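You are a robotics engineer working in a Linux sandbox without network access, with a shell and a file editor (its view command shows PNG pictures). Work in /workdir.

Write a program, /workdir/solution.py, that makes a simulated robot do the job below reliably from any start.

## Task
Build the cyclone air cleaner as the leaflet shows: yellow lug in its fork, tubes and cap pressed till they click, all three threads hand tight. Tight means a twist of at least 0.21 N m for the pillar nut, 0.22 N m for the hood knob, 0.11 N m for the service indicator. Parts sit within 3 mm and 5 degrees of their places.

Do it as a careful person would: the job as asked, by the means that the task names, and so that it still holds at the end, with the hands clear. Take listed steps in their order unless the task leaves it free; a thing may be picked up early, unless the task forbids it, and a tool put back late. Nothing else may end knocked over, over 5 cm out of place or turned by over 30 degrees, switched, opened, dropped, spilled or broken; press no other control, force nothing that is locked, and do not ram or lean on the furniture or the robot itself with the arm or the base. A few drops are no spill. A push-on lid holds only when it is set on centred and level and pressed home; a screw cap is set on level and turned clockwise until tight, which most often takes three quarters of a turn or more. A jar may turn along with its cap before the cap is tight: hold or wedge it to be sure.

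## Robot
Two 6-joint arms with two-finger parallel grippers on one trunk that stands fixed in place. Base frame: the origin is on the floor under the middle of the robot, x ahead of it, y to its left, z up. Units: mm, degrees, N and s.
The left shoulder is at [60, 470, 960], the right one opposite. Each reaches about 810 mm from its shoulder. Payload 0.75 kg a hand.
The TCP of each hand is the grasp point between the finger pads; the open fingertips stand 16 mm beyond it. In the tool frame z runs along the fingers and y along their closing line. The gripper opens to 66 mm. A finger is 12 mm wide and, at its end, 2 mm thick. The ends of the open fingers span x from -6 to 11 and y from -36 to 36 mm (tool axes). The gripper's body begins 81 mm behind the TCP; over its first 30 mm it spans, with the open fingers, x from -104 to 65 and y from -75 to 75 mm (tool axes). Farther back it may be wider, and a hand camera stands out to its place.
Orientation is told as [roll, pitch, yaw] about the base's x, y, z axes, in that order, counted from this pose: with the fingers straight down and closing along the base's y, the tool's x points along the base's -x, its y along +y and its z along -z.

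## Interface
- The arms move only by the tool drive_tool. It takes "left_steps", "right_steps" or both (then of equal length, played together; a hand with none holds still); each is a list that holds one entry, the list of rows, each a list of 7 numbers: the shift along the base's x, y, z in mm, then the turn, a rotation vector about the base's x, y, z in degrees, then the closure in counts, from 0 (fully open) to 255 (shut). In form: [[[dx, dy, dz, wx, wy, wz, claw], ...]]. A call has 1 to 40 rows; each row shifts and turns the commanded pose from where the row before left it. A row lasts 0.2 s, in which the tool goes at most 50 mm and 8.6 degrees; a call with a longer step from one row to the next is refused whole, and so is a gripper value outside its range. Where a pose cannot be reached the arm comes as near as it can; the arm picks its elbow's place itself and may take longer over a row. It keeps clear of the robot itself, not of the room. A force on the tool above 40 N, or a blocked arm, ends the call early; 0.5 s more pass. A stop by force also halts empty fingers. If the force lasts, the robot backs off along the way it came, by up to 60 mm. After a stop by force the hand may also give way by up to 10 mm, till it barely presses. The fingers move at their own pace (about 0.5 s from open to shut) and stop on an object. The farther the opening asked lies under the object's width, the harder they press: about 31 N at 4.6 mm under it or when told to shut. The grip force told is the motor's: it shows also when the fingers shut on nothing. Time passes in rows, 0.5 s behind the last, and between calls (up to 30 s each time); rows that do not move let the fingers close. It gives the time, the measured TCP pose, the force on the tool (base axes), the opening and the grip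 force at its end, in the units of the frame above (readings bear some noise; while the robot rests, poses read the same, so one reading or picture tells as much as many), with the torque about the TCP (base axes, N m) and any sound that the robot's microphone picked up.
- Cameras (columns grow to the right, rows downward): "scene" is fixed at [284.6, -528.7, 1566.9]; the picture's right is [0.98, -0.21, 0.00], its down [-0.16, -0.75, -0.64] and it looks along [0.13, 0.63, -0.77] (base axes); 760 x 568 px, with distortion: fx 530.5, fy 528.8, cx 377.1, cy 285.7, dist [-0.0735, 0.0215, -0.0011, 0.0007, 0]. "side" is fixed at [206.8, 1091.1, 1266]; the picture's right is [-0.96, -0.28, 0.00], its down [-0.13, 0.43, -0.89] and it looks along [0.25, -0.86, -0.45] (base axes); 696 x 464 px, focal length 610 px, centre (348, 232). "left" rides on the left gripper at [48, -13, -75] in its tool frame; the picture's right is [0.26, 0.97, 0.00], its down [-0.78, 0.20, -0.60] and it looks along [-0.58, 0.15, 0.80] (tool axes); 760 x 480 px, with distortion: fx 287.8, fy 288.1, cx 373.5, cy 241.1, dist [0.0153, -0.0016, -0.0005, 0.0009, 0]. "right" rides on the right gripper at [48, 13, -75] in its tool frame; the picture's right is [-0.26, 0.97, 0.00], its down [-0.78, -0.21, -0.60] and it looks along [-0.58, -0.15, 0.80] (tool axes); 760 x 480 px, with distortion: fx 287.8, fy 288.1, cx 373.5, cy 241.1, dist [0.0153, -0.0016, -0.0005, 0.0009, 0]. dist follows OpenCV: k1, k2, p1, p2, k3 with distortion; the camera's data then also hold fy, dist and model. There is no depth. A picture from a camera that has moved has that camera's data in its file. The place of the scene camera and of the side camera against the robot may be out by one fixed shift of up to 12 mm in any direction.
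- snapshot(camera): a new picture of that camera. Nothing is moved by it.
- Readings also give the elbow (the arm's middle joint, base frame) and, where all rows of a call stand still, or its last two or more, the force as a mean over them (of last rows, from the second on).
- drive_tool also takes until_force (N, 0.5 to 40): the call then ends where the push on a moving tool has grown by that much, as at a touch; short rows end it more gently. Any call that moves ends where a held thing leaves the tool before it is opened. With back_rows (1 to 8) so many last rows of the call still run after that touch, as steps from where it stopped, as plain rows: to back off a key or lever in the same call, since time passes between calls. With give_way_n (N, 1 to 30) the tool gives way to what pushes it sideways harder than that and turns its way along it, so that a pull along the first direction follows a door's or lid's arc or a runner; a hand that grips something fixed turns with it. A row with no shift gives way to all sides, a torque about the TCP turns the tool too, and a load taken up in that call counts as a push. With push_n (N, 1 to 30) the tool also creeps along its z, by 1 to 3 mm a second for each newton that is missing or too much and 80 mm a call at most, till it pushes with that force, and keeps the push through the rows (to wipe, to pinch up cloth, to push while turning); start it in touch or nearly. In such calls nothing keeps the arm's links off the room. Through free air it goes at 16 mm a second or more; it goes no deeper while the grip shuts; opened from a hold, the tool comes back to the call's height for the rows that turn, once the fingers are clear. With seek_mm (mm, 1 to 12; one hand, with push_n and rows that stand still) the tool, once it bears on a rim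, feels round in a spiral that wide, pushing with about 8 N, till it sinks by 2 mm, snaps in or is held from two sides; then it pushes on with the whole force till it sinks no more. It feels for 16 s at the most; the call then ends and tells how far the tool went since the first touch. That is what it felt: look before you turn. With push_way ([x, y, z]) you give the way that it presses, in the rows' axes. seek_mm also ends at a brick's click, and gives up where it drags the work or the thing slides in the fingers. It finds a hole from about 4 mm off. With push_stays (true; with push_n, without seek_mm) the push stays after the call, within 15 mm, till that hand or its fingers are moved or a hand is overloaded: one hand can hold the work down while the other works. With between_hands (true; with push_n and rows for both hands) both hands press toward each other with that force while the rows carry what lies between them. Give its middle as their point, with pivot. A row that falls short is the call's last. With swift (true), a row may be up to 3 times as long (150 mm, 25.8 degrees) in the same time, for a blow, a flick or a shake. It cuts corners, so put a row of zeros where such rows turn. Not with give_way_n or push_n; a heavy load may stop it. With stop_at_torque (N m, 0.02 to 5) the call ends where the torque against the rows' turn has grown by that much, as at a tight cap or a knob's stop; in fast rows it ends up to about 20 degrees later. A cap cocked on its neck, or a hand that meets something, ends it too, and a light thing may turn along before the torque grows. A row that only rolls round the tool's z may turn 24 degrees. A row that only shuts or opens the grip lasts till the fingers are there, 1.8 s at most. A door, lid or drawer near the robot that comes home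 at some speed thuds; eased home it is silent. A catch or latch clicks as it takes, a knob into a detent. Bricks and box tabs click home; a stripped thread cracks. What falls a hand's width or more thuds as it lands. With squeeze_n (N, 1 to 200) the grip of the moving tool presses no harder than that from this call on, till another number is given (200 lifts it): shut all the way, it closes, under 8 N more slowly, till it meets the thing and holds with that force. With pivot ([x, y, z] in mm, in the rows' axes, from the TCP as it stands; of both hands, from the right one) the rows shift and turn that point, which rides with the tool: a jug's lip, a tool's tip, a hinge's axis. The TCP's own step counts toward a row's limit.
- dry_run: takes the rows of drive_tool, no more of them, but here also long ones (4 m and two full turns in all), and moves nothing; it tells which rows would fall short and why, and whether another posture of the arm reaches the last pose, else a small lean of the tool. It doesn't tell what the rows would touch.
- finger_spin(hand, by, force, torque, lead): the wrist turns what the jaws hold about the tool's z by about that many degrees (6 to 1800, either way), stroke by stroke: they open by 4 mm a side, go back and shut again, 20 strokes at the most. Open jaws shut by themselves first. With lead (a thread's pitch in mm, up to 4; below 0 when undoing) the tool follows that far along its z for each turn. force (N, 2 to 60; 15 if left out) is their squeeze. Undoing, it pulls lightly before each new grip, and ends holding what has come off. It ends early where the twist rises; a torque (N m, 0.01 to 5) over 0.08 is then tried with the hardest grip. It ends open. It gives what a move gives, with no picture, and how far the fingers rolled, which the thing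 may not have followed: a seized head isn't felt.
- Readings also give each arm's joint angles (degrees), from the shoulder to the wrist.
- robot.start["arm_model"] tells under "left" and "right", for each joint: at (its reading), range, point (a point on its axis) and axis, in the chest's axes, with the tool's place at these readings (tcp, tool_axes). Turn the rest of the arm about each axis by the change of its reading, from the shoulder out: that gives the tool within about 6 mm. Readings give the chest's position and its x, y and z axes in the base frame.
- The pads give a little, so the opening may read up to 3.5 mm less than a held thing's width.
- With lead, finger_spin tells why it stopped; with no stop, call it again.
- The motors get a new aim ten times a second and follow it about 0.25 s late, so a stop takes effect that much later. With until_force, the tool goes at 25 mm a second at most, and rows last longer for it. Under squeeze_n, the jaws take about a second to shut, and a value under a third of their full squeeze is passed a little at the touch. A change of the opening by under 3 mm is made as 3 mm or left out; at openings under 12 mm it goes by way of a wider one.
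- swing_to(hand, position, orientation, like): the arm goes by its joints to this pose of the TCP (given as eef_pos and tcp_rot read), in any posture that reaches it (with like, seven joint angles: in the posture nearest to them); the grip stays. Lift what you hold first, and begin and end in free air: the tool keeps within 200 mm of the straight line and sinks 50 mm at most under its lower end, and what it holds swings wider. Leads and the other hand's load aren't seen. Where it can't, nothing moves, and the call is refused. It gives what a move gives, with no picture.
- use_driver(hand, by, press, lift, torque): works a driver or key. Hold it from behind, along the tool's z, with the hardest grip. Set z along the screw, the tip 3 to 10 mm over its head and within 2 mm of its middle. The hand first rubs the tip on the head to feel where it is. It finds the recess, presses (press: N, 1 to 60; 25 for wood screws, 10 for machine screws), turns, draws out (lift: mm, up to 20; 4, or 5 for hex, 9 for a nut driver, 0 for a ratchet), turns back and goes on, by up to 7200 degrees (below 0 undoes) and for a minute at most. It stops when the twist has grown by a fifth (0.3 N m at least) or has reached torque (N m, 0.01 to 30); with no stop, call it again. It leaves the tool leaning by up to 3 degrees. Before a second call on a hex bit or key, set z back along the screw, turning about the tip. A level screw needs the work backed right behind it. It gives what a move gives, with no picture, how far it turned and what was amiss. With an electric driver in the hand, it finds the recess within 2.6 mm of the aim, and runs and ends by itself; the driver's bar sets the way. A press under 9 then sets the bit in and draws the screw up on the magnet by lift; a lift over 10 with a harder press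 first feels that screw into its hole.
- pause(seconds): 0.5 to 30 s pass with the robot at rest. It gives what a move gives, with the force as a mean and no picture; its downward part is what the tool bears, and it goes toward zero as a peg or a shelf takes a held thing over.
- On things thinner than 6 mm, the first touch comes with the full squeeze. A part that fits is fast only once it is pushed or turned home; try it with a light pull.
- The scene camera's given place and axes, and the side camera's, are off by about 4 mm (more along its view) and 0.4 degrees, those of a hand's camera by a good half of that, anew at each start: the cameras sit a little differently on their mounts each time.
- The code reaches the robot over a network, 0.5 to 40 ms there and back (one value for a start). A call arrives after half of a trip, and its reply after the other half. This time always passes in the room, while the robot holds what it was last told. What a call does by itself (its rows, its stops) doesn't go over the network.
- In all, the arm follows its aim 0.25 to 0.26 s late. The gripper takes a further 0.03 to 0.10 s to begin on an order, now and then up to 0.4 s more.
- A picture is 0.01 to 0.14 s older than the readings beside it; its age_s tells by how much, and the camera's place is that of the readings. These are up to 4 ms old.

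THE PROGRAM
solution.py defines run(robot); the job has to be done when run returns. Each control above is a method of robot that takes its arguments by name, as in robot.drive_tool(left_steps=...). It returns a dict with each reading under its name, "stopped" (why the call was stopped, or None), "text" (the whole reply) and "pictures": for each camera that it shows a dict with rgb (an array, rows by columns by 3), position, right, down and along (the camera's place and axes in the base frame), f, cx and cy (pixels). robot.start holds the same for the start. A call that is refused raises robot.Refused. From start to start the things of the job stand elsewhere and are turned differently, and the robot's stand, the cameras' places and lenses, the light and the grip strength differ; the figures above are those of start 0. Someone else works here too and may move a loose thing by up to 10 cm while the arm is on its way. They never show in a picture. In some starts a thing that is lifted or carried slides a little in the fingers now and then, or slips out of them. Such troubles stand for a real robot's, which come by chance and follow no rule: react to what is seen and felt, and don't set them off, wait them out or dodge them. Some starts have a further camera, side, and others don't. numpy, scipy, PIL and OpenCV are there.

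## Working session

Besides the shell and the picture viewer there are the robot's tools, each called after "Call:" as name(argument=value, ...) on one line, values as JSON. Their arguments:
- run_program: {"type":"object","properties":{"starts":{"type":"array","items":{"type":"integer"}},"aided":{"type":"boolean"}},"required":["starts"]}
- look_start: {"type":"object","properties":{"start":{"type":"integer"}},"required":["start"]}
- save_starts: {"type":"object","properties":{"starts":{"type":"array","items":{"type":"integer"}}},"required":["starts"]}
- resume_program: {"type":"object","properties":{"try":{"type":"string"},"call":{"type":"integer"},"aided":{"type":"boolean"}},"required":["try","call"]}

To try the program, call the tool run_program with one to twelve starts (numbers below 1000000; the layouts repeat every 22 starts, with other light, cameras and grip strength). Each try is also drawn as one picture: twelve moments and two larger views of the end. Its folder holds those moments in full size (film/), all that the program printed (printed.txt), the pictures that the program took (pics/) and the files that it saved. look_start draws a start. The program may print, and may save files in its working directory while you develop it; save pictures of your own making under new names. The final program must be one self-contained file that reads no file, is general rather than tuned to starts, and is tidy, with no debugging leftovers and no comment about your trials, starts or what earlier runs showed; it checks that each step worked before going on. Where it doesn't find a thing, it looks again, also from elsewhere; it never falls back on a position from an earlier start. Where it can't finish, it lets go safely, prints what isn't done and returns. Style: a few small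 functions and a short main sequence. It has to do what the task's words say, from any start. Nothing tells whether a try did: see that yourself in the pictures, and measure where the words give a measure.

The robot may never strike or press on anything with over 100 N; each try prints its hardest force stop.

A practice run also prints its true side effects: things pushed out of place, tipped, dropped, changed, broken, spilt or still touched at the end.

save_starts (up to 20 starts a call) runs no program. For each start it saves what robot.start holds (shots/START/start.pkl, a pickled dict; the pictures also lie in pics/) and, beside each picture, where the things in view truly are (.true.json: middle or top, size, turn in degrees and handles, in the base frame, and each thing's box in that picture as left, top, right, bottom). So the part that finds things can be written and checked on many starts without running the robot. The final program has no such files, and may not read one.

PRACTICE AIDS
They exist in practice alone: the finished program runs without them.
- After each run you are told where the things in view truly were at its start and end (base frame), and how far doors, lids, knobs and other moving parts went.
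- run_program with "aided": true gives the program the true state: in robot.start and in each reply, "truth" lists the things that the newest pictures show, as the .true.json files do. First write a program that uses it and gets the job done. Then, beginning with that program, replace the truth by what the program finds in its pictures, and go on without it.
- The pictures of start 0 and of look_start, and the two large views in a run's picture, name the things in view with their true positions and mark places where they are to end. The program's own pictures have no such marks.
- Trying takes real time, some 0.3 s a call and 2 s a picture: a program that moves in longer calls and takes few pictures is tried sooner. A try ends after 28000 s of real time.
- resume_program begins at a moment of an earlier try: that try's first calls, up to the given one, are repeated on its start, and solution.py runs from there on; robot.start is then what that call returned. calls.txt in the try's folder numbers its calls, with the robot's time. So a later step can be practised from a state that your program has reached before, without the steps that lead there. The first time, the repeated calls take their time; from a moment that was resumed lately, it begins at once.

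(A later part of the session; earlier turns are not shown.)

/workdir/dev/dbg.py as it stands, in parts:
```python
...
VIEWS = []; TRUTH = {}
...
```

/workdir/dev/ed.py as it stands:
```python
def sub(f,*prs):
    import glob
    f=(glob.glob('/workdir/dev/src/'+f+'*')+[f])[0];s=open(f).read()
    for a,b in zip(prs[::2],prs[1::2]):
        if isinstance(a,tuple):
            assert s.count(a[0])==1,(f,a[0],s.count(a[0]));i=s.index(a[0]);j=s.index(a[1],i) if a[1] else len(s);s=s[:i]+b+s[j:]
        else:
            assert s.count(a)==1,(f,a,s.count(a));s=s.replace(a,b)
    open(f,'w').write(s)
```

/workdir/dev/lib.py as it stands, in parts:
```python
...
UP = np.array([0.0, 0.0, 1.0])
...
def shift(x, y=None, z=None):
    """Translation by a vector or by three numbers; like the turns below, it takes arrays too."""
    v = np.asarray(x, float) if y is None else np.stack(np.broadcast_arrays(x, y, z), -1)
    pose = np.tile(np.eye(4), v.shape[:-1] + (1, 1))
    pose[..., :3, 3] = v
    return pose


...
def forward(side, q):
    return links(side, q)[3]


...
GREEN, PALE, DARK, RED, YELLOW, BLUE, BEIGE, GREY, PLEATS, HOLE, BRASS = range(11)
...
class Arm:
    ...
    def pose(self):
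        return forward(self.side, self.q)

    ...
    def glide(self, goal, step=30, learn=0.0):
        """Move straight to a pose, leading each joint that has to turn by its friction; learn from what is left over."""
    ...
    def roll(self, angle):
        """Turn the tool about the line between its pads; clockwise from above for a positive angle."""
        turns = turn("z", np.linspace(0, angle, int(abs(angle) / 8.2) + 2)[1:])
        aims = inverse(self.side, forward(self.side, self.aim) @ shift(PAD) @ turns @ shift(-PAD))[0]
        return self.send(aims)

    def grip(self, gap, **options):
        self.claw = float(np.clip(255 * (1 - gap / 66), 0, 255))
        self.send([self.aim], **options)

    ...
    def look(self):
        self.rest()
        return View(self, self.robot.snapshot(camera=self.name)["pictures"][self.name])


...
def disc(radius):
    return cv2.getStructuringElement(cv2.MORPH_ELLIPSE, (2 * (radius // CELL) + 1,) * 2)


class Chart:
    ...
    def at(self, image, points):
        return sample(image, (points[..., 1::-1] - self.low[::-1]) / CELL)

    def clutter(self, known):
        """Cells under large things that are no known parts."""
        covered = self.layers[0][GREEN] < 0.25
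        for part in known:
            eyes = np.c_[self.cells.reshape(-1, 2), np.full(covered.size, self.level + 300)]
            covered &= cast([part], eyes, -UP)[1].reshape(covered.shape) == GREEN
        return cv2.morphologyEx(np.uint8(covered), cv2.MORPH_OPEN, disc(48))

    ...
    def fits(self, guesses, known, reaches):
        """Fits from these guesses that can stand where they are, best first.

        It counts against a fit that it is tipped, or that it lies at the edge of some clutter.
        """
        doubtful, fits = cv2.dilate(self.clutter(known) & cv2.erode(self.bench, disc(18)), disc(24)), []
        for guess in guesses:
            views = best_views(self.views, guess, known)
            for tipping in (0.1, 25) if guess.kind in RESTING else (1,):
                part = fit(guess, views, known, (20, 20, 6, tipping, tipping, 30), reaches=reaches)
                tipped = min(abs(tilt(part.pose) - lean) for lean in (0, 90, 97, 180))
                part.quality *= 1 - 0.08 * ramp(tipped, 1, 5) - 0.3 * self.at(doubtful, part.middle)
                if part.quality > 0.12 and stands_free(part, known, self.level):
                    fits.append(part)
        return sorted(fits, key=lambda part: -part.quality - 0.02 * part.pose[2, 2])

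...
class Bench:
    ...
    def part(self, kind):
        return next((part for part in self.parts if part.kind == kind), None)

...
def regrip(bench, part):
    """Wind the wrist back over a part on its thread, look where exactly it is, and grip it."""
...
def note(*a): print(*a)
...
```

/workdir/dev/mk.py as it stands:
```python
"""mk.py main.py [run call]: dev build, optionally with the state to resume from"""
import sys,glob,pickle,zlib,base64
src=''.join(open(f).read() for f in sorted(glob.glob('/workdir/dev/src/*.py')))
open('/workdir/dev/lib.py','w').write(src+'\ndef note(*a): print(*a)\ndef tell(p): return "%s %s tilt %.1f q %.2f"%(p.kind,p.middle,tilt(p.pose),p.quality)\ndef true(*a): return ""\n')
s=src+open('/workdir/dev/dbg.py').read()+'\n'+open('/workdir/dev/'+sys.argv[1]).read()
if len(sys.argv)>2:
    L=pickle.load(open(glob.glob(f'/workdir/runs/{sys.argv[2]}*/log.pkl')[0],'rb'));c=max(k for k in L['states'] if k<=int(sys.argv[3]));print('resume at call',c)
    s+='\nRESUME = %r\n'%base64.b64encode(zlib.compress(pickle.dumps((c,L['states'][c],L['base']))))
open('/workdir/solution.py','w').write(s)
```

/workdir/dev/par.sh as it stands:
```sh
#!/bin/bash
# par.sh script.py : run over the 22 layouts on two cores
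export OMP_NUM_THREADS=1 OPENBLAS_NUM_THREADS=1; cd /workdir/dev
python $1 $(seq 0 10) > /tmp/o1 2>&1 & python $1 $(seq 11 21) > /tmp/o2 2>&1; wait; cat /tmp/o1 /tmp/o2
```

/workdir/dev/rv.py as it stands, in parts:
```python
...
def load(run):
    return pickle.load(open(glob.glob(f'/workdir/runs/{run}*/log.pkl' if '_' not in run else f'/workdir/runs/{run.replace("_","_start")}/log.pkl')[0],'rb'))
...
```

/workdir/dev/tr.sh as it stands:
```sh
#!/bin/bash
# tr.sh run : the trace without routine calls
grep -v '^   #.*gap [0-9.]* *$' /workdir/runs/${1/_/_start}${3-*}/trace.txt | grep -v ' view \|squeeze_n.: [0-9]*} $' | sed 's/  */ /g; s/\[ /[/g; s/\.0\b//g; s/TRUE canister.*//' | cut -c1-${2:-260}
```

```bash
cd /workdir/dev; ./tr.sh 035_1 150 | sed -n '/STEP knob/,$p' | grep -v '^ #'; for s in 0 1 2 8; do ./tr.sh 035_$s 150 | sed -n '/STEP indicator/,/STEP safety/p' | grep 'stroke\|lowered\|SEATED'; done
```

```text
=== STEP knob 1132 cpu 140
FETCH knob [521.6 -273.2 750.5] tilt 0.5 yaw -0 q 0.58 cost inf lean 0
PARK knob [521.6 -273.2 750.5] tilt 0.5 yaw -0 q 0.58 right cost 4.1 lean 20 skew 0 ends 0 [328. 96. 739.3] tilt 0
 hover q 0.63 [-0.2 0.1 -1.2] TRUE knob [522, -271, 751] yaw 170 tilt 0
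 gap 34.8 grasp off [1.2 1.2 -0.9 -0. 0.1 -0. ]
in hand q 0.50 0.50 [-0.3 -0.2 0.2 -0. 0.1 0. ] [-0.3 -0.2 0.3 -0. 0.1 0. ] knob [329.6 100.1 797. ] tilt 1 yaw 0.1 q 0.50 TRUE knob [330, 104, 800] y
 down [-0.3 0.2 -1.7 -0.1 0. -0. ] [0. 0.9 0.6]
FETCH knob [327.7 96.2 748.6] tilt 0.1 yaw -0 q 0.58 cost 0.4 lean 0
 hover q 0.64 [0.1 2. 0.9] TRUE knob [329, 100, 751] yaw 170 tilt 0
 gap 34.8 grasp off [-0.5 -0.3 -0.4 -0. -0.1 0. ]
in hand q 0.36 0.38 [-0.2 0.4 -0.1 0.1 -0. -0. ] [-0.1 0.5 -0.3 0.1 0.1 -0. ] knob [504.9 335.8 981.7] tilt 0.6 yaw 116.1 q 0.36 TRUE knob [506, 338, 
 follow canister q 0.00 [0. 0. 0.]
 lowered [0.2 -0.6 0.2 -0.2 -0.3 0. ] wanted -4 [-1.8 -0.9 12.7] 34.8
 catch 0.2 [-0.2 -1. -7.6]
 follow canister q 0.41 [-0.3 -1. 0.2]
SEATED? knob [504.2 335. 947.8] tilt 0.1 yaw -93.8 q 0.63 [0.7 0.7 -0.9 -0. 0.1 -0. ] TRUE knob [505, 337, 949] yaw 45 tilt 0
 follow knob q 0.56 [-0.1 -1. 0. ]
 stroke 2 6 2 4 7 3 5 5 4 7 7 4 3 [-1. -0.4 0.1] 34.8 TRUE knob [505, 337, 949] yaw 45 tilt 0
 follow knob q 0.58 [-1.3 0.8 -0. ]
 stroke 8 4 5 5 5 8 2 5 5 8 6 5 4 [-2.6 0.1 -1. ] 34.8 TRUE knob [504, 337, 948] yaw 94 tilt 0
 follow knob q 0.50 [-2.2 1.6 0. ]
 stroke 8 7 6 6 3 4 6 5 8 6 4 8 5 [-1.4 0.7 0.7] 34.5 TRUE knob [501, 339, 947] yaw 143 tilt 0
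 follow knob q 0.50 [-2.2 1.4 0. ]
 stroke 5 10 2 5 8 7 5 1 2 1 3 5 6 [1.7 0.3 -0.2] 33.9 TRUE knob [499, 340, 946] yaw -167 tilt 0
 follow knob q 0.54 [-2.5 1.2 -0. ]
 stroke 6 8 5 10 6 5 2 5 7 7 6 4 6 [-2.5 0.7 -0.1] 33.9 TRUE knob [497, 342, 945] yaw -116 tilt 0
 follow knob q 0.52 [-2.7 1.6 0. ]
 stroke 6 6 5 7 5 4 5 7 2 9 8 6 45 [-0.5 -0.8 0.5] 33.9 TRUE knob [494, 343, 944] yaw -68 tilt 0
 follow knob q 0.53 [-2.2 1.6 0. ]
 stroke 76 8 67 62 [-4.1 1. -2.8] 33.9 TRUE knob [492, 345, 943] yaw -16 tilt 0
DONE
 lowered [-0.5 1.1 9.6 0.5 -0. 0. ] wanted 8 [-1.4 -1.4 7.7] 25.4
 lowered [-0.8 -0.8 2.4 0.4 0.2 -0.5] wanted -4 [-5.6 1.9 10.4] 25.4
SEATED? indicator [455.3 193.1 801.5] tilt 0 yaw 53.2 q 0.55 [-0.3 -0.4 0.4 0. 0. -0. ] TRUE indicator [454, 191, 802] yaw -116 tilt 0
 stroke 0 4 5 8 1 0 2 0 7 6 5 -2 4 [-2.2 1.6 10. ] 24.5 TRUE indicator [454, 191, 802] yaw -116 tilt 0
 stroke 2 6 5 -1 9 3 -1 2 7 7 7 4 2 [0.6 -0.5 4.4] 24.8 TRUE indicator [454, 190, 801] yaw -67 tilt 0
 stroke 2 1 3 2 -2 2 2 2 4 4 5 6 7 [-0.4 0.1 4.3] 24.5 TRUE indicator [454, 190, 800] yaw -18 tilt 0
 stroke 6 0 0 2 3 23 49 54 [-4.3 2.4 1.2] 24.8 TRUE indicator [452, 191, 799] yaw 29 tilt 0
 lowered [-0.3 1.1 3.5 -0.3 0.3 0.3] wanted 0 [-7.8 0.8 9.5] 26.4
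 lowered [0.6 1. 3.2 -0.2 0.1 0.4] wanted -2 [-9.4 2.1 14.6] 26.4
SEATED? indicator [508.7 444.4 803. ] tilt 0.2 yaw -91.8 q 0.49 [-0. 0.2 0. 0.1 -0.1 0. ] TRUE indicator [510, 447, 802] yaw 83 tilt 0
 stroke 1 6 6 2 1 3 8 2 9 3 2 2 3 [0.3 -0.7 9. ] 25.2 TRUE indicator [510, 447, 802] yaw 83 tilt 0
 stroke 2 1 1 1 1 2 4 5 5 1 6 5 2 [-0.9 1.2 7.2] 24.6 TRUE indicator [510, 447, 801] yaw 131 tilt 0
 stroke 2 6 4 2 1 1 2 5 2 3 4 0 1 [-0.1 0.3 7.6] 24.6 TRUE indicator [511, 447, 800] yaw 180 tilt 0
 stroke 5 3 0 0 4 19 44 47 [-1.1 -0.1 4.3] 24.9 TRUE indicator [512, 447, 799] yaw -132 tilt 0
 lowered [1.2 -0. 0.7 0. -0.3 -0. ] wanted -4 [-7.7 3.1 13.9] 24.9
SEATED? indicator [580.8 266.1 803.7] tilt 0.1 yaw 173.5 q 0.55 [-0.1 0.1 -0.2 -0.1 -0.1 -0. ] TRUE indicator [571, 269, 802] yaw -19 tilt 0
 stroke 3 7 4 0 4 4 1 3 8 8 7 3 1 [-0.3 0.7 8.5] 25.1 TRUE indicator [571, 269, 802] yaw -19 tilt 0
 stroke 5 1 8 7 5 4 -1 5 8 3 2 4 3 [1.7 -0.5 2.4] 24.3 TRUE indicator [571, 269, 801] yaw 30 tilt 0
 stroke 5 4 2 4 6 7 0 0 0 3 3 7 1 [3.9 -1.5 0.5] 24.9 TRUE indicator [571, 271, 800] yaw 80 tilt 0
 stroke 4 2 0 3 1 22 47 48 [-0.4 -0.5 6.2] 24.5 TRUE indicator [572, 273, 799] yaw 128 tilt 0
 lowered [-0. 1.3 2.4 -0.2 0. 0. ] wanted 0 [-0.4 1.7 8. ] 25.1
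SEATED? indicator [485.2 357.4 806.8] tilt 0.1 yaw -77.3 q 0.48 [-1. 0.4 0.6 -0.1 -0.1 -0. ] TRUE indicator [484, 363, 802] yaw 72 tilt 0
 stroke 5 1 4 7 0 4 5 8 6 3 4 9 4 [-1.8 1.3 9.5] 24.8 TRUE indicator [484, 363, 802] yaw 72 tilt 0
 stroke 1 6 6 12 2 5 5 3 6 8 10 2 6 [-1.3 0.3 9.8] 24.8 TRUE indicator [485, 363, 801] yaw 119 tilt 0
 stroke 4 4 1 5 6 5 2 9 5 8 4 2 5 [-3.5 0.5 11.1] 24.6 TRUE indicator [484, 363, 800] yaw 168 tilt 0
 stroke 4 4 1 4 8 23 34 23 [-1.1 -1.5 0.6] 24.8 TRUE indicator [484, 363, 799] yaw -144 tilt 0
--
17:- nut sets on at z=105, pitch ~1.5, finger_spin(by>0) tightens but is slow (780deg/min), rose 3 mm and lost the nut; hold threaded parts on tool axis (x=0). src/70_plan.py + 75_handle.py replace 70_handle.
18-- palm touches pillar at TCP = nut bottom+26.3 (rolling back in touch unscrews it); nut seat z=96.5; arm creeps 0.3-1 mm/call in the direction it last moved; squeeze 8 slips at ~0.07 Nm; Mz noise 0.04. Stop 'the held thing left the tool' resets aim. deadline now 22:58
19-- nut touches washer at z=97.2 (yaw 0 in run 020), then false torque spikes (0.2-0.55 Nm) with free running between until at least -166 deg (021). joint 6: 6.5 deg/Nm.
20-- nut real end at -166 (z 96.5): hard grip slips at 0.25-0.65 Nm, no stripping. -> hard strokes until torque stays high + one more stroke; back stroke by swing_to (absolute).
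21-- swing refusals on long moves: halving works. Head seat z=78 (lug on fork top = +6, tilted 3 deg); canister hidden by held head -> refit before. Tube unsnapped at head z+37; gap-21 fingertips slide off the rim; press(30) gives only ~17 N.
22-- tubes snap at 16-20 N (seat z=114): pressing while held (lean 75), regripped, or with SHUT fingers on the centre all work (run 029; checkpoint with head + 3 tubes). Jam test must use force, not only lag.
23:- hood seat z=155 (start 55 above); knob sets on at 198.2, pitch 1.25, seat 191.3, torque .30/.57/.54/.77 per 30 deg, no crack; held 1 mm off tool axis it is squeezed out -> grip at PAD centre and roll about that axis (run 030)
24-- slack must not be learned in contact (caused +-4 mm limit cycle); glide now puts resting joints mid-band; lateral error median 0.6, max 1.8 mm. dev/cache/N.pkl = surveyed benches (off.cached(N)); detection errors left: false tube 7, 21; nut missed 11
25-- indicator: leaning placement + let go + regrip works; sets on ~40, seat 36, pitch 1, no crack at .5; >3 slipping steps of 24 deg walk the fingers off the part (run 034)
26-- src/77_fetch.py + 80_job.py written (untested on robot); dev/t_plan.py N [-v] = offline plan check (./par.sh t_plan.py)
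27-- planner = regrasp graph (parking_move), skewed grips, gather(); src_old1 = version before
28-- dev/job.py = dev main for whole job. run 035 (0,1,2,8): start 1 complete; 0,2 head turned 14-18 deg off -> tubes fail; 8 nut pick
```

```bash
cd /workdir/dev; for s in 1 2; do ./tr.sh 035_$s 250 | sed -n '/STEP nut/,/STEP head/p' | grep 'stroke\|lowered\|in hand' | tail -17 | sed 's/in hand.*TRUE/TRUE/'; done; cat /tmp/o1 /tmp/o2
```

```text
TRUE nut [355, 205, 834] yaw -88 tilt 2
TRUE nut [511, 337, 940] yaw 18 tilt 1
 lowered [-0.3 -1.3 0.4 0.2 -0.1 -0.3] wanted -2 [-1.5 0.7 7.2] 28.8
 stroke 4 6 1 2 5 4 6 4 2 3 7 6 2 [-3.1 0.2 6.2] 28.8 TRUE nut [510, 335, 897] yaw 137 tilt 0
 stroke 3 9 2 4 7 2 1 2 4 6 1 6 -2 [-0.4 0.5 4.2] 28.8 TRUE nut [510, 335, 896] yaw -174 tilt 0
 stroke 2 6 4 4 1 5 1 1 3 6 4 6 2 [1.9 -0.7 3.4] 28.8 TRUE nut [510, 335, 895] yaw -124 tilt 0
 stroke 6 7 3 -1 5 1 0 2 4 8 4 3 5 [-0.1 0.9 4.5] 28.8 TRUE nut [510, 335, 894] yaw -75 tilt 0
 stroke 7 7 6 7 4 5 3 7 3 5 6 8 3 [-0.6 0.6 0.6] 28.8 TRUE nut [510, 335, 893] yaw -26 tilt 0
 stroke 2 2 4 -1 -2 3 5 3 7 3 4 4 5 [-0.8 -0.7 8. ] 29.1 TRUE nut [507, 336, 892] yaw 22 tilt 0
 stroke 2 1 1 12 7 6 0 5 7 5 11 18 15 [3.3 -1.2 7.8] 28.8 TRUE nut [507, 336, 891] yaw 72 tilt 0
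 stroke 36 37 43 [-2.8 0.3 5.9] 28.8 TRUE nut [507, 336, 890] yaw 171 tilt 0
 stroke 33 35 42 [0.7 -0.9 0.3] 28.8 TRUE nut [507, 336, 890] yaw 171 tilt 0
 stroke 33 31 41 [-0.5 -0.4 1.9] 28.8 TRUE nut [507, 336, 890] yaw 171 tilt 0
 lowered [-0.7 -2.5 0.6 0.2 -0.2 -0.4] wanted -2 [-4. 1.2 6.8] 28.9
 stroke 3 6 5 -3 6 1 6 4 7 5 7 6 7 [0.4 -0.1 10.3] 28.9 TRUE nut [460, 283, 897] yaw -118 tilt 0
 stroke 8 4 -1 1 6 7 4 4 8 7 6 2 0 [-1.5 0.1 3.1] 28.9 TRUE nut [460, 283, 896] yaw -57 tilt 0
 stroke 5 3 5 2 2 3 6 5 4 2 3 3 5 [1.6 -0.8 4.3] 28.9 TRUE nut [459, 283, 895] yaw -7 tilt 0
 stroke 8 8 4 7 4 2 5 0 4 4 4 2 1 [3.9 -1.3 3.4] 28.9 TRUE nut [459, 284, 894] yaw 40 tilt 0
 stroke 7 6 6 4 6 4 5 7 7 1 6 6 4 [2. -0.4 2.3] 28.9 TRUE nut [458, 284, 893] yaw 89 tilt 0
 stroke 1 10 12 4 6 4 4 3 4 5 5 5 3 [4.6 -1.5 6.2] 28.9 TRUE nut [456, 285, 892] yaw 137 tilt 0
 stroke 7 6 4 0 7 3 7 2 7 4 5 7 -15 [6.8 -4.7 6.3] 29.4 TRUE nut [455, 286, 891] yaw -132 tilt 0
 stroke 24 17 14 21 [-6.7 0.1 7.5] 29.1 TRUE nut [453, 287, 890] yaw -76 tilt 0
 stroke 17 11 14 18 28 [-9.2 0.6 8.4] 29.1 TRUE nut [453, 287, 890] yaw -85 tilt 0
 stroke 21 8 19 18 [-3.8 -0.4 7. ] 29.3 TRUE nut [453, 287, 890] yaw -85 tilt 0
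 stroke 19 8 14 13 21 23 [-3.7 1.2 9.6] 28.9 TRUE nut [452, 287, 890] yaw -85 tilt 0
 stroke 22 20 17 [2.5 -3.3 10. ] 28.9 TRUE nut [451, 287, 890] yaw -85 tilt 0
 stroke 18 9 11 19 21 [-0.5 -1.2 -0.9] 28.9 TRUE nut [451, 287, 890] yaw -84 tilt 0
 stroke 16 11 14 21 24 [0.3 -0.6 -0.3] 28.9 TRUE nut [447, 290, 890] yaw -85 tilt 0
 stroke 27 21 8 56 [1.9 -2.5 13. ] 28.9 TRUE nut [443, 291, 890] yaw -85 tilt 0
 stroke 19 18 12 46 [-4.7 0.4 11.4] 28.9 TRUE nut [442, 292, 890] yaw -71 tilt 0
0 103s lev 737.7 rms 0.9  rac 51 can 39 hea 59 mai 39 hoo 48 saf 49 cap 60 nut 48 ind 57 was 61 kno 65 tub 43 17 lug 6.6
search indicator
search tube
search tube
1 112s lev 738.8 rms 1.1  rac 42 can 37 hea 61 mai 35 hoo 50 saf 53 cap 71 nut 40 ind 29 was 71 kno 57 tub 24 17 lug 6.4
2 113s lev 740.3 rms 0.8  rac 45 can 41 hea 58 mai 39 hoo 49 saf 50 cap 49 nut 44 ind 56 was 65 kno 50 tub 41 17 lug 7.7
search tube
search tube
3 107s lev 738.1 rms 1.2  rac 47 can 40 hea 52 mai 41 hoo 47 saf 54 cap 71 nut 40 ind 50 was 58 kno 50 tub 25 17 lug 1.3
4 103s lev 740.4 rms 1.2  rac 49 can 42 hea 59 mai 35 hoo 49 saf 49 cap 60 nut 34 ind 55 was 68 kno 49 tub 31 17 lug 3.0
search nut
11 109s lev 741.4 rms 1.4  rac 46 can 37 hea 60 mai 38 hoo 49 saf 49 cap 62 nut 24 ERR418 ind 61 was 60 kno 52 tub 41 17 lug 3.2
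12 113s lev 739.0 rms 1.0  rac 51 can 43 hea 55 mai 38 hoo 48 saf 57 cap 60 nut 34 ind 57 was 67 kno 57 tub 39 17 lug 4.9
13 107s lev 741.5 rms 1.4  rac 51 can 39 hea 58 mai 35 hoo 53 saf 51 cap 62 nut 38 ind 60 was 67 kno 33 tub 31 17 lug 5.6
14 114s lev 740.6 rms 1.2  rac 41 can 37 hea 53 mai 40 hoo 50 saf 52 cap 60 nut 52 ind 51 was 48 kno 73 tub 39 17 lug 0.5
15 110s lev 738.3 rms 1.0  rac 53 can 43 hea 60 mai 38 hoo 53 saf 48 cap 55 nut 47 ind 58 was 75 kno 71 tub 44 17 lug 2.1
```

```bash
cd /workdir/dev; pkill -f t_find.py; export OMP_NUM_THREADS=1 OPENBLAS_NUM_THREADS=1; cat > e1.py <<'E'
from ed import *
sub('55','''        doubtful, fits = cv2.dilate(self.clutter(known) & cv2.erode(self.bench, disc(18)), disc(24)), []
''','''        white = (self.layers[0][PALE] - self.layers[0][DARK]).clip(0)
        paper, fits = cv2.blur(self.clutter(known) * white, (25, 25)), []
''','0.3 * self.at(doubtful, part.middle)','self.at(paper, part.middle)','at the edge of some clutter','by a sheet of paper')
E
python e1.py
cat > x_nut.py <<'E'
def steps(b, part, angle, n):
    arm = b.left; out = []
    for _ in range(n):
        arm.roll(angle); t = arm.twist; arm.look()
        T = {x['name']: x for x in VIEWS[-1]['truth']}
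        out.append('%d/%d@%s' % (100 * t, 100 * arm.twist, T['pillar nut']['yaw']))
    note('steps', angle, *out, 'gap', arm.gap, arm.force, 'z %.1f' % (arm.pose[2, 3] - b.level), [(k[:4], T[k]['centre'][2], T[k]['yaw']) for k in ('pillar nut', 'sealing washer', 'main element', 'cleaner canister') if k in T])
def main(b):
    arm = b.left; part = b.part('nut')
    regrip(b, part); note('z %.1f' % (arm.pose[2, 3] - b.level))
    arm.grip(45); goal = arm.pose
    for d in range(1, 9):
        arm.glide(shift(-d * UP) @ goal); note(d, 'z %.1f' % (arm.pose[2, 3] - b.level), arm.force)
        if arm.force[2] > 7: break
    arm.grip(0, squeeze_n=200)
    steps(b, part, 12, 8)
    steps(b, part, -6, 10)
    steps(b, part, -24, 4)
    steps(b, part, 12, 18)
E
python mk.py x_nut.py 035_start2 925
```

```text
resume at call 922
```

Call:
resume_program(try="035_start2", call=922, aided=true)

```text
start 2: the program ran to its end; ended at 1225 s after 138 calls; force stops 0; side effects: cy pillar is still touched; picture: runs/036_start2/film.png
truly, at the start (base frame, mm): cleaner canister middle [577.0, 213.0, 794.0], turned 169.0 degrees; safety element middle [336.0, 285.0, 769.0], turned 165.0 degrees; main element middle [412.0, 495.0, 782.0], turned -103.0 degrees; sealing washer middle [383.0, -150.0, 768.0], turned -90.0 degrees; cyclone head middle [614.0, 479.0, 786.0], turned -64.0 degrees; rain hood middle [615.0, -65.0, 758.0], turned -90.0 degrees; pillar nut middle [331.0, -132.0, 750.0], turned -142.0 degrees; hood knob middle [505.0, -313.0, 758.0], turned -3.0 degrees; service indicator middle [382.0, -38.0, 773.0], turned -66.0 degrees; transit cap middle [535.0, -337.0, 747.0], turned -175.0 degrees; swirl tube middle [479.0, 63.0, 752.0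], turned 59.0 degrees; swirl tube middle [326.0, -21.0, 752.0], turned 44.0 degrees; swirl tube middle [617.0, -187.0, 752.0], turned -119.0 degrees; swirl tube middle [591.0, 76.0, 752.0], turned -2.0 degrees; swirl tube middle [312.0, -245.0, 752.0], turned 138.0 degrees; swirl tube middle [382.0, 144.0, 753.0], turned 107.0 degrees
truly, at the end (base frame, mm): cleaner canister middle [449.0, 299.0, 794.0], turned 171.0 degrees; safety element middle [449.0, 296.0, 777.0], turned 165.0 degrees; main element middle [450.0, 295.0, 790.0], turned -143.0 degrees; sealing washer middle [449.0, 296.0, 834.0], turned 101.0 degrees; cyclone head middle [614.0, 479.0, 786.0], turned -64.0 degrees; rain hood middle [615.0, -65.0, 758.0], turned -90.0 degrees; pillar nut middle [449.0, 296.0, 890.0], turned -62.0 degrees; hood knob middle [512.0, -317.0, 751.0], turned -8.0 degrees; service indicator middle [560.0, 277.0, 799.0], turned -22.0 degrees; transit cap middle [340.0, 314.0, 798.0], turned -46.0 degrees; swirl tube middle [479.0, 63.0, 752.0], turned 59.0 degrees; swirl tube middle [326.0, -21.0, 752.0], turned 44.0 degrees; swirl tube middle [617.0, -187.0, 752.0], turned -119.0 degrees; swirl tube middle [591.0, 76.0, 752.0], turned -2.0 degrees; swirl tube middle [312.0, -245.0, 752.0], turned 138.0 degrees; swirl tube middle [382.0, 144.0, 753.0], turned 107.0 degrees
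```

```bash
cd /workdir/dev; nohup ./par.sh t_find.py > /tmp/find.out 2>&1 & cd /workdir/dev; ./tr.sh 036_2 500
```

```text
 follow nut q 0.37 [-0. -0.4 -0. ]
z 124
1 z 123.9 [-6.1 3.3 11.3]
steps 12 38/43@-59 9/13@-59 46/46@-59 27/31@-59 51/52@-59 19/16@-60 43/43@-60 39/40@-60 gap 28.9 [-12.4 4. 14.1] z 123.7 [('pill', 890, -60), ('seal', 834, 104), ('main', 790, -140), ('clea', 794, 173)]
steps -6 -5/-2@-57 -9/-1@-51 -7/1@-45 -4/-3@-39 -1/0@-33 -3/-8@-28 -4/-2@-22 -7/-1@-16 -4/-2@-10 -7/-4@-4 gap 28.9 [0.3 0.6 13.1] z 124.2 [('pill', 890, -4), ('seal', 834, 104), ('main', 790, -140), ('clea', 794, 173)]
 #999 1185s drive l 3 [-0.6 -1.4 -0.1] p [444. 297.5 864.2] F [-5. 3. 10.] Mz -0.06 gap 28.9 {'left hand out of reach, approached as far as the arm can': 'row 1 (row 1: joint 6 at its end (1 is at the shoulder); short by 2 mm and 4 degrees)'}
 #1003 1187s drive l 3 [-0.5 -1.4 -0. ] p [444.1 297.7 864.2] F [-3. 2. -1.] Mz -0.16 gap 28.9 {'left hand out of reach, approached as far as the arm can': 'row 1 (row 1: joint 6 at its end (1 is at the shoulder); short by 1 mm and 7 degrees)'}
steps -24 -6/-4@19 -5/-4@43 -8/-6@46 0/4@46 gap 28.9 [-0.8 0.4 -0.3] z 124.4 [('pill', 890, 46), ('seal', 834, 104), ('main', 790, -140), ('clea', 794, 173)]
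steps 12 43/46@46 27/28@41 26/26@39 30/30@39 33/31@39 30/19@37 47/28@30 19/11@19 11/16@7 11/9@-6 8/13@-17 8/7@-30 14/11@-42 14/6@-55 1/5@-62 20/13@-62 28/24@-62 24/11@-62 gap 29.1 [-1. 2.9 1.6] z 126.9 [('pill', 890, -62), ('seal', 834, 101), ('main', 790, -143), ('clea', 794, 171)]
```

```bash
cd /workdir/dev; grep STEP ../runs/035_start2/trace.txt | head -8; cat > x_ind.py <<'E'
def steps(b, name, angle, n):
    arm = b.left; out = []
    for _ in range(n):
        arm.roll(angle); t = arm.twist; arm.look()
        T = {x['name']: x for x in VIEWS[-1]['truth']}
        out.append('%d/%d@%s' % (100 * t, 100 * arm.twist, T[name]['yaw']))
    note('steps', angle, *out, 'gap', arm.gap, arm.force, 'z %.1f' % (arm.pose[2, 3] - b.level), [(k[:4], T[k]['centre'][2], T[k]['yaw']) for k in (name, 'cleaner canister') if k in T])
def main(b):
    arm = b.left; part = b.part('indicator'); N = 'service indicator'
    regrip(b, part); arm.grip(45); arm.roll(120); arm.grip(0, squeeze_n=200)
    steps(b, N, 6, 3)
    steps(b, N, -6, 14)
    steps(b, N, 6, 16)
    note(VIEWS[-1]['truth'])
E
cp lib.py /tmp/lib_keep.py; python mk.py x_ind.py 035_start2 $(grep "STEP safety" ../runs/035_start2/trace.txt | awk '{print $5+3}')
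```

```text
=== STEP cap 101 cpu 97
=== STEP indicator 173 cpu 100
=== STEP safety element 275 cpu 102
=== STEP main element 329 cpu 103
=== STEP washer 382 cpu 104
=== STEP nut 583 cpu 113
=== STEP head 922 cpu 120
=== STEP tube 1008 cpu 122
resume at call 276
```

Call:
resume_program(try="035_start2", call=276, aided=true)

```text
start 2: the program ran to its end; ended at 416 s after 109 calls; force stops 0; side effects: cy gauge is still touched; picture: runs/037_start2/film.png
truly, at the start (base frame, mm): cleaner canister middle [577.0, 213.0, 794.0], turned 169.0 degrees; safety element middle [336.0, 285.0, 769.0], turned 165.0 degrees; main element middle [412.0, 495.0, 782.0], turned -103.0 degrees; sealing washer middle [383.0, -150.0, 768.0], turned -90.0 degrees; cyclone head middle [614.0, 479.0, 786.0], turned -64.0 degrees; rain hood middle [615.0, -65.0, 758.0], turned -90.0 degrees; pillar nut middle [331.0, -132.0, 750.0], turned -142.0 degrees; hood knob middle [505.0, -313.0, 758.0], turned -3.0 degrees; service indicator middle [382.0, -38.0, 773.0], turned -66.0 degrees; transit cap middle [535.0, -337.0, 747.0], turned -175.0 degrees; swirl tube middle [479.0, 63.0, 752.0], turned 59.0 degrees; swirl tube middle [326.0, -21.0, 752.0], turned 44.0 degrees; swirl tube middle [617.0, -187.0, 752.0], turned -119.0 degrees; swirl tube middle [591.0, 76.0, 752.0], turned -2.0 degrees; swirl tube middle [312.0, -245.0, 752.0], turned 138.0 degrees; swirl tube middle [382.0, 144.0, 753.0], turned 107.0 degrees
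truly, at the end (base frame, mm): cleaner canister middle [459.0, 286.0, 794.0], turned 175.0 degrees; safety element middle [511.0, 578.0, 769.0], turned -154.0 degrees; main element middle [412.0, 495.0, 782.0], turned -103.0 degrees; sealing washer middle [383.0, -150.0, 768.0], turned -90.0 degrees; cyclone head middle [614.0, 479.0, 786.0], turned -64.0 degrees; rain hood middle [615.0, -65.0, 758.0], turned -90.0 degrees; pillar nut middle [331.0, -132.0, 750.0], turned -142.0 degrees; hood knob middle [512.0, -317.0, 751.0], turned -8.0 degrees; service indicator middle [571.0, 273.0, 799.0], turned -18.0 degrees; transit cap middle [349.0, 293.0, 798.0], turned -42.0 degrees; swirl tube middle [479.0, 63.0, 752.0], turned 59.0 degrees; swirl tube middle [326.0, -21.0, 752.0], turned 44.0 degrees; swirl tube middle [617.0, -187.0, 752.0], turned -119.0 degrees; swirl tube middle [591.0, 76.0, 752.0], turned -2.0 degrees; swirl tube middle [312.0, -245.0, 752.0], turned 138.0 degrees; swirl tube middle [382.0, 144.0, 753.0], turned 107.0 degrees
```

```bash
cd /workdir/dev; ./tr.sh 037_2 600
```

```text
 follow indicator q 0.47 [-0.4 0. -0. ]
steps 6 52/52@-18 42/41@-18 25/23@-18 gap 24.3 [0.7 -0.1 5.9] z 73.3 [('serv', 799, -18), ('clea', 794, 175)]
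steps -6 -21/-22@-15 -21/-20@-9 -15/-15@-3 -7/-10@3 -6/-3@10 -4/-5@16 -1/0@22 -6/0@28 -3/-4@34 -2/-1@40 -8/-6@46 -3/-4@52 -6/-2@58 -2/-6@64 gap 24.3 [0.4 -0.3 6.3] z 73.5 [('serv', 799, 64), ('clea', 794, 175)]
steps 6 -3/2@58 4/1@53 5/6@47 6/5@41 5/2@35 6/0@29 7/0@23 2/4@17 2/3@11 10/10@5 16/13@0 17/12@-6 24/21@-11 24/20@-17 41/37@-18 47/48@-18 gap 24.3 [-1.6 0.4 0.6] z 73.3 [('serv', 799, -18), ('clea', 794, 175)]
[{'name': 'cleaner canister', 'centre': [459, 286, 794], 'size': [280, 156, 108], 'yaw': 175, 'tilt': 0, 'foot_top_z': [740, 848]}, {'name': 'safety element', 'centre': [511, 578, 769], 'size': [52, 52, 58], 'yaw': -154, 'tilt': 0, 'foot_top_z': [740, 798]}, {'name': 'main element', 'centre': [412, 495, 782], 'size': [104, 104, 84], 'yaw': -103, 'tilt': 0, 'foot_top_z': [740, 824]}, {'name': 'sealing washer', 'centre': [383, -150, 768], 'size': [30, 30, 5], 'yaw': -90, 'tilt': 0, 'foot_top_z': [766, 771]}, {'name': 'cyclone head', 'centre': [614, 479, 786], 'size': [140, 150, 92], 'yaw': -64, 
```

```bash
cd /workdir/dev; cat > t_q.py <<'E'
from rv import *
L=load(sys.argv[1])
for r in L['views']:
    T={x['name']:x for x in r['truth']};n=T['pillar nut']
    print(r['call'],r['read'].round(1),lib.forward(-1,r['read']+r['error'][:6])[:3,3].round(1),n['centre'],n['yaw'],n['tilt'],n['foot_top_z'],r['gap'])
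print([ (k,T[k]['size'],T[k]['foot_top_z']) for k in T])
E
python t_q.py 036_2; python rv.py 036_2 5 23 26 40
```

```text
928 [ 24.9  20.7  97.2  -1.8  64.  160.2] [450.9 291.1 880.2] [442.0, 292.0, 890.0] -59.0 0 [837.0, 944.0] 45.0
941 [ 25.1  22.6  97.6  -1.9  63.  150.8] [449.  291.4 864.3] [439.0, 294.0, 890.0] -59.0 0 [836.0, 943.0] 29.3
944 [ 25.1  22.6  97.6  -1.9  63.  137.2] [449.  291.3 864.3] [439.0, 294.0, 890.0] -59.0 0 [836.0, 943.0] 29.1
947 [ 25.   22.6  97.5  -1.7  63.1 126.9] [449.2 291.1 864.3] [439.0, 294.0, 890.0] -59.0 0 [836.0, 943.0] 29.1
950 [ 25.   22.8  97.2  -1.7  63.5 114.1] [449.3 291.  864.3] [439.0, 294.0, 890.0] -59.0 0 [836.0, 943.0] 28.9
953 [ 24.8  22.9  97.1  -0.9  63.6 102.9] [449.1 289.7 864.2] [439.0, 294.0, 890.0] -59.0 0 [836.0, 943.0] 29.3
956 [24.9 23.  97.  -1.2 63.7 89.1] [449.7 290.3 864.2] [441.0, 294.0, 890.0] -60.0 0 [836.0, 943.0] 28.9
959 [25.  23.2 96.7 -1.5 64.  78.6] [449.8 290.5 864.1] [441.0, 294.0, 890.0] -60.0 0 [836.0, 943.0] 29.1
962 [25.1 23.2 96.7 -1.6 64.2 66.7] [449.4 290.4 864.1] [441.0, 294.0, 890.0] -60.0 0 [836.0, 943.0] 28.9
965 [25.1 23.2 96.6 -1.6 64.2 69.4] [449.4 290.3 864.1] [441.0, 294.0, 890.0] -57.0 0 [836.0, 943.0] 28.9
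968 [25.  23.2 96.7 -1.5 64.1 75.3] [449.6 290.3 864.1] [441.0, 294.0, 890.0] -51.0 0 [836.0, 943.0] 28.9
971 [25.  23.2 96.6 -1.4 64.1 81.1] [449.8 290.2 864.1] [441.0, 294.0, 890.0] -45.0 0 [836.0, 943.0] 28.9
974 [24.9 23.2 96.7 -1.3 64.  87.1] [449.9 290.1 864.1] [441.0, 294.0, 890.0] -39.0 0 [836.0, 943.0] 28.9
977 [24.9 23.1 96.8 -1.2 63.9 93.5] [450.  290.2 864.2] [441.0, 294.0, 890.0] -33.0 0 [836.0, 943.0] 28.9
980 [24.9 23.1 96.7 -1.2 63.9 99.2] [450.4 290.  864.4] [441.0, 294.0, 890.0] -28.0 0 [836.0, 943.0] 28.9
983 [ 24.8  23.1  96.7  -1.1  63.8 105.1] [450.6 290.2 864.4] [441.0, 294.0, 890.0] -22.0 0 [836.0, 943.0] 28.9
986 [ 24.8  23.1  96.8  -1.1  63.7 111.3] [450.7 290.3 864.5] [441.0, 294.0, 890.0] -16.0 0 [836.0, 943.0] 28.9
989 [ 24.7  23.   96.8  -1.   63.6 117.6] [450.9 290.3 864.5] [441.0, 294.0, 890.0] -10.0 0 [836.0, 944.0] 28.9
992 [ 24.7  22.9  97.   -0.9  63.4 123.2] [451.  290.4 864.5] [441.0, 294.0, 890.0] -4.0 0 [837.0, 944.0] 28.9
995 [ 24.7  22.9  97.   -1.   63.2 147.3] [451.5 290.6 864.7] [441.0, 294.0, 890.0] 19.0 0 [837.0, 944.0] 28.9
998 [ 24.6  22.7  97.3  -1.   62.7 171.3] [451.8 290.9 864.8] [441.0, 294.0, 890.0] 43.0 0 [837.0, 944.0] 28.9
1002 [ 24.5  22.7  97.3  -0.9  62.7 174.5] [452.  291.  864.8] [442.0, 294.0, 890.0] 46.0 0 [837.0, 944.0] 28.9
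1006 [ 24.5  22.7  97.4  -0.9  62.6 174.5] [451.9 291.  864.8] [442.0, 294.0, 890.0] 46.0 0 [837.0, 944.0] 28.9
1009 [ 24.5  22.6  97.4  -0.6  62.5 165. ] [452.3 290.5 865.2] [442.0, 294.0, 890.0] 46.0 0 [837.0, 944.0] 29.3
1012 [ 24.3  22.6  97.3  -0.4  62.1 152.1] [454.1 290.6 865.5] [443.0, 295.0, 890.0] 41.0 0 [837.0, 944.0] 29.1
1015 [ 24.   22.6  97.2  -0.6  62.4 139.8] [454.9 293.3 865.9] [445.0, 298.0, 890.0] 39.0 0 [837.0, 944.0] 28.9
1018 [ 24.1  22.6  97.1  -0.5  62.4 128. ] [454.9 291.7 866.1] [445.0, 298.0, 890.0] 39.0 0 [837.0, 944.0] 28.7
1021 [ 24.2  22.7  97.   -0.6  62.7 116.2] [454.5 292.1 866.3] [445.0, 298.0, 890.0] 39.0 0 [837.0, 944.0] 28.9
1024 [ 24.2  22.7  96.9  -0.1  63.1 103.4] [453.2 290.7 867. ] [445.0, 298.0, 890.0] 37.0 0 [837.0, 944.0] 28.3
1027 [24.2 22.9 96.5  0.1 63.6 91.7] [453.4 290.3 867.4] [445.0, 298.0, 890.0] 30.0 0 [837.0, 944.0] 28.1
1030 [24.1 22.9 96.5  0.1 63.9 78.7] [452.7 290.7 867.3] [446.0, 298.0, 890.0] 19.0 0 [837.0, 944.0] 28.3
1033 [24.2 22.9 96.4 -0.1 64.3 67.2] [451.7 291.2 867.1] [446.0, 298.0, 890.0] 7.0 0 [837.0, 944.0] 28.3
1036 [24.2 22.9 96.4 -0.3 64.5 54.8] [451.3 292.1 867.3] [446.0, 298.0, 890.0] -6.0 0 [837.0, 944.0] 28.3
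1039 [24.2 23.  96.4 -0.5 64.7 43.1] [450.9 292.9 867.2] [446.0, 298.0, 890.0] -17.0 0 [836.0, 944.0] 28.3
1042 [24.2 23.1 96.2 -0.8 64.9 30.9] [451.4 293.6 867.1] [447.0, 297.0, 890.0] -30.0 0 [836.0, 943.0] 28.3
1045 [24.2 23.1 96.1 -1.1 65.  19.4] [451.9 294.4 867.2] [447.0, 297.0, 890.0] -42.0 0 [836.0, 943.0] 28.3
1048 [24.1 23.1 96.1 -1.2 65.   6.9] [452.6 295.4 867.2] [448.0, 297.0, 890.0] -55.0 0 [836.0, 943.0] 28.3
1051 [24.  23.2 96.1 -1.2 64.4 -5.1] [455.  295.2 867. ] [449.0, 296.0, 890.0] -62.0 0 [836.0, 943.0] 28.9
1054 [ 23.9  23.3  95.9  -1.2  64.1 -16.5] [457.  294.7 866.7] [449.0, 296.0, 890.0] -62.0 0 [837.0, 944.0] 29.1
1057 [ 24.   23.4  95.7  -1.1  63.7 -27.8] [458.6 293.4 866.7] [449.0, 296.0, 890.0] -62.0 0 [836.0, 943.0] 28.9
1060 [ 24.   23.4  95.7  -0.9  63.5 -40.5] [459.2 292.2 867.3] [449.0, 296.0, 890.0] -62.0 0 [837.0, 944.0] 29.1
[('cleaner canister', [280.0, 156.0, 108.0], [740.0, 848.0]), ('safety element', [52.0, 52.0, 58.0], [748.0, 806.0]), ('main element', [104.0, 104.0, 84.0], [748.0, 832.0]), ('sealing washer', [30.0, 30.0, 5.0], [832.0, 837.0]), ('cyclone head', [140.0, 150.0, 92.0], [740.0, 832.0]), ('rain hood', [164.0, 164.0, 36.0], [740.0, 776.0]), ('pillar nut', [30.0, 30.0, 107.0], [837.0, 944.0]), ('hood knob', [36.0, 36.0, 22.0], [740.0, 762.0]), ('service indicator', [28.0, 28.0, 47.0], [775.0, 822.0]), ('transit cap', [49.0, 49.0, 15.0], [790.0, 805.0]), ('swirl tube', [27.0, 27.0, 46.0], [740.0, 767.0])]
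```

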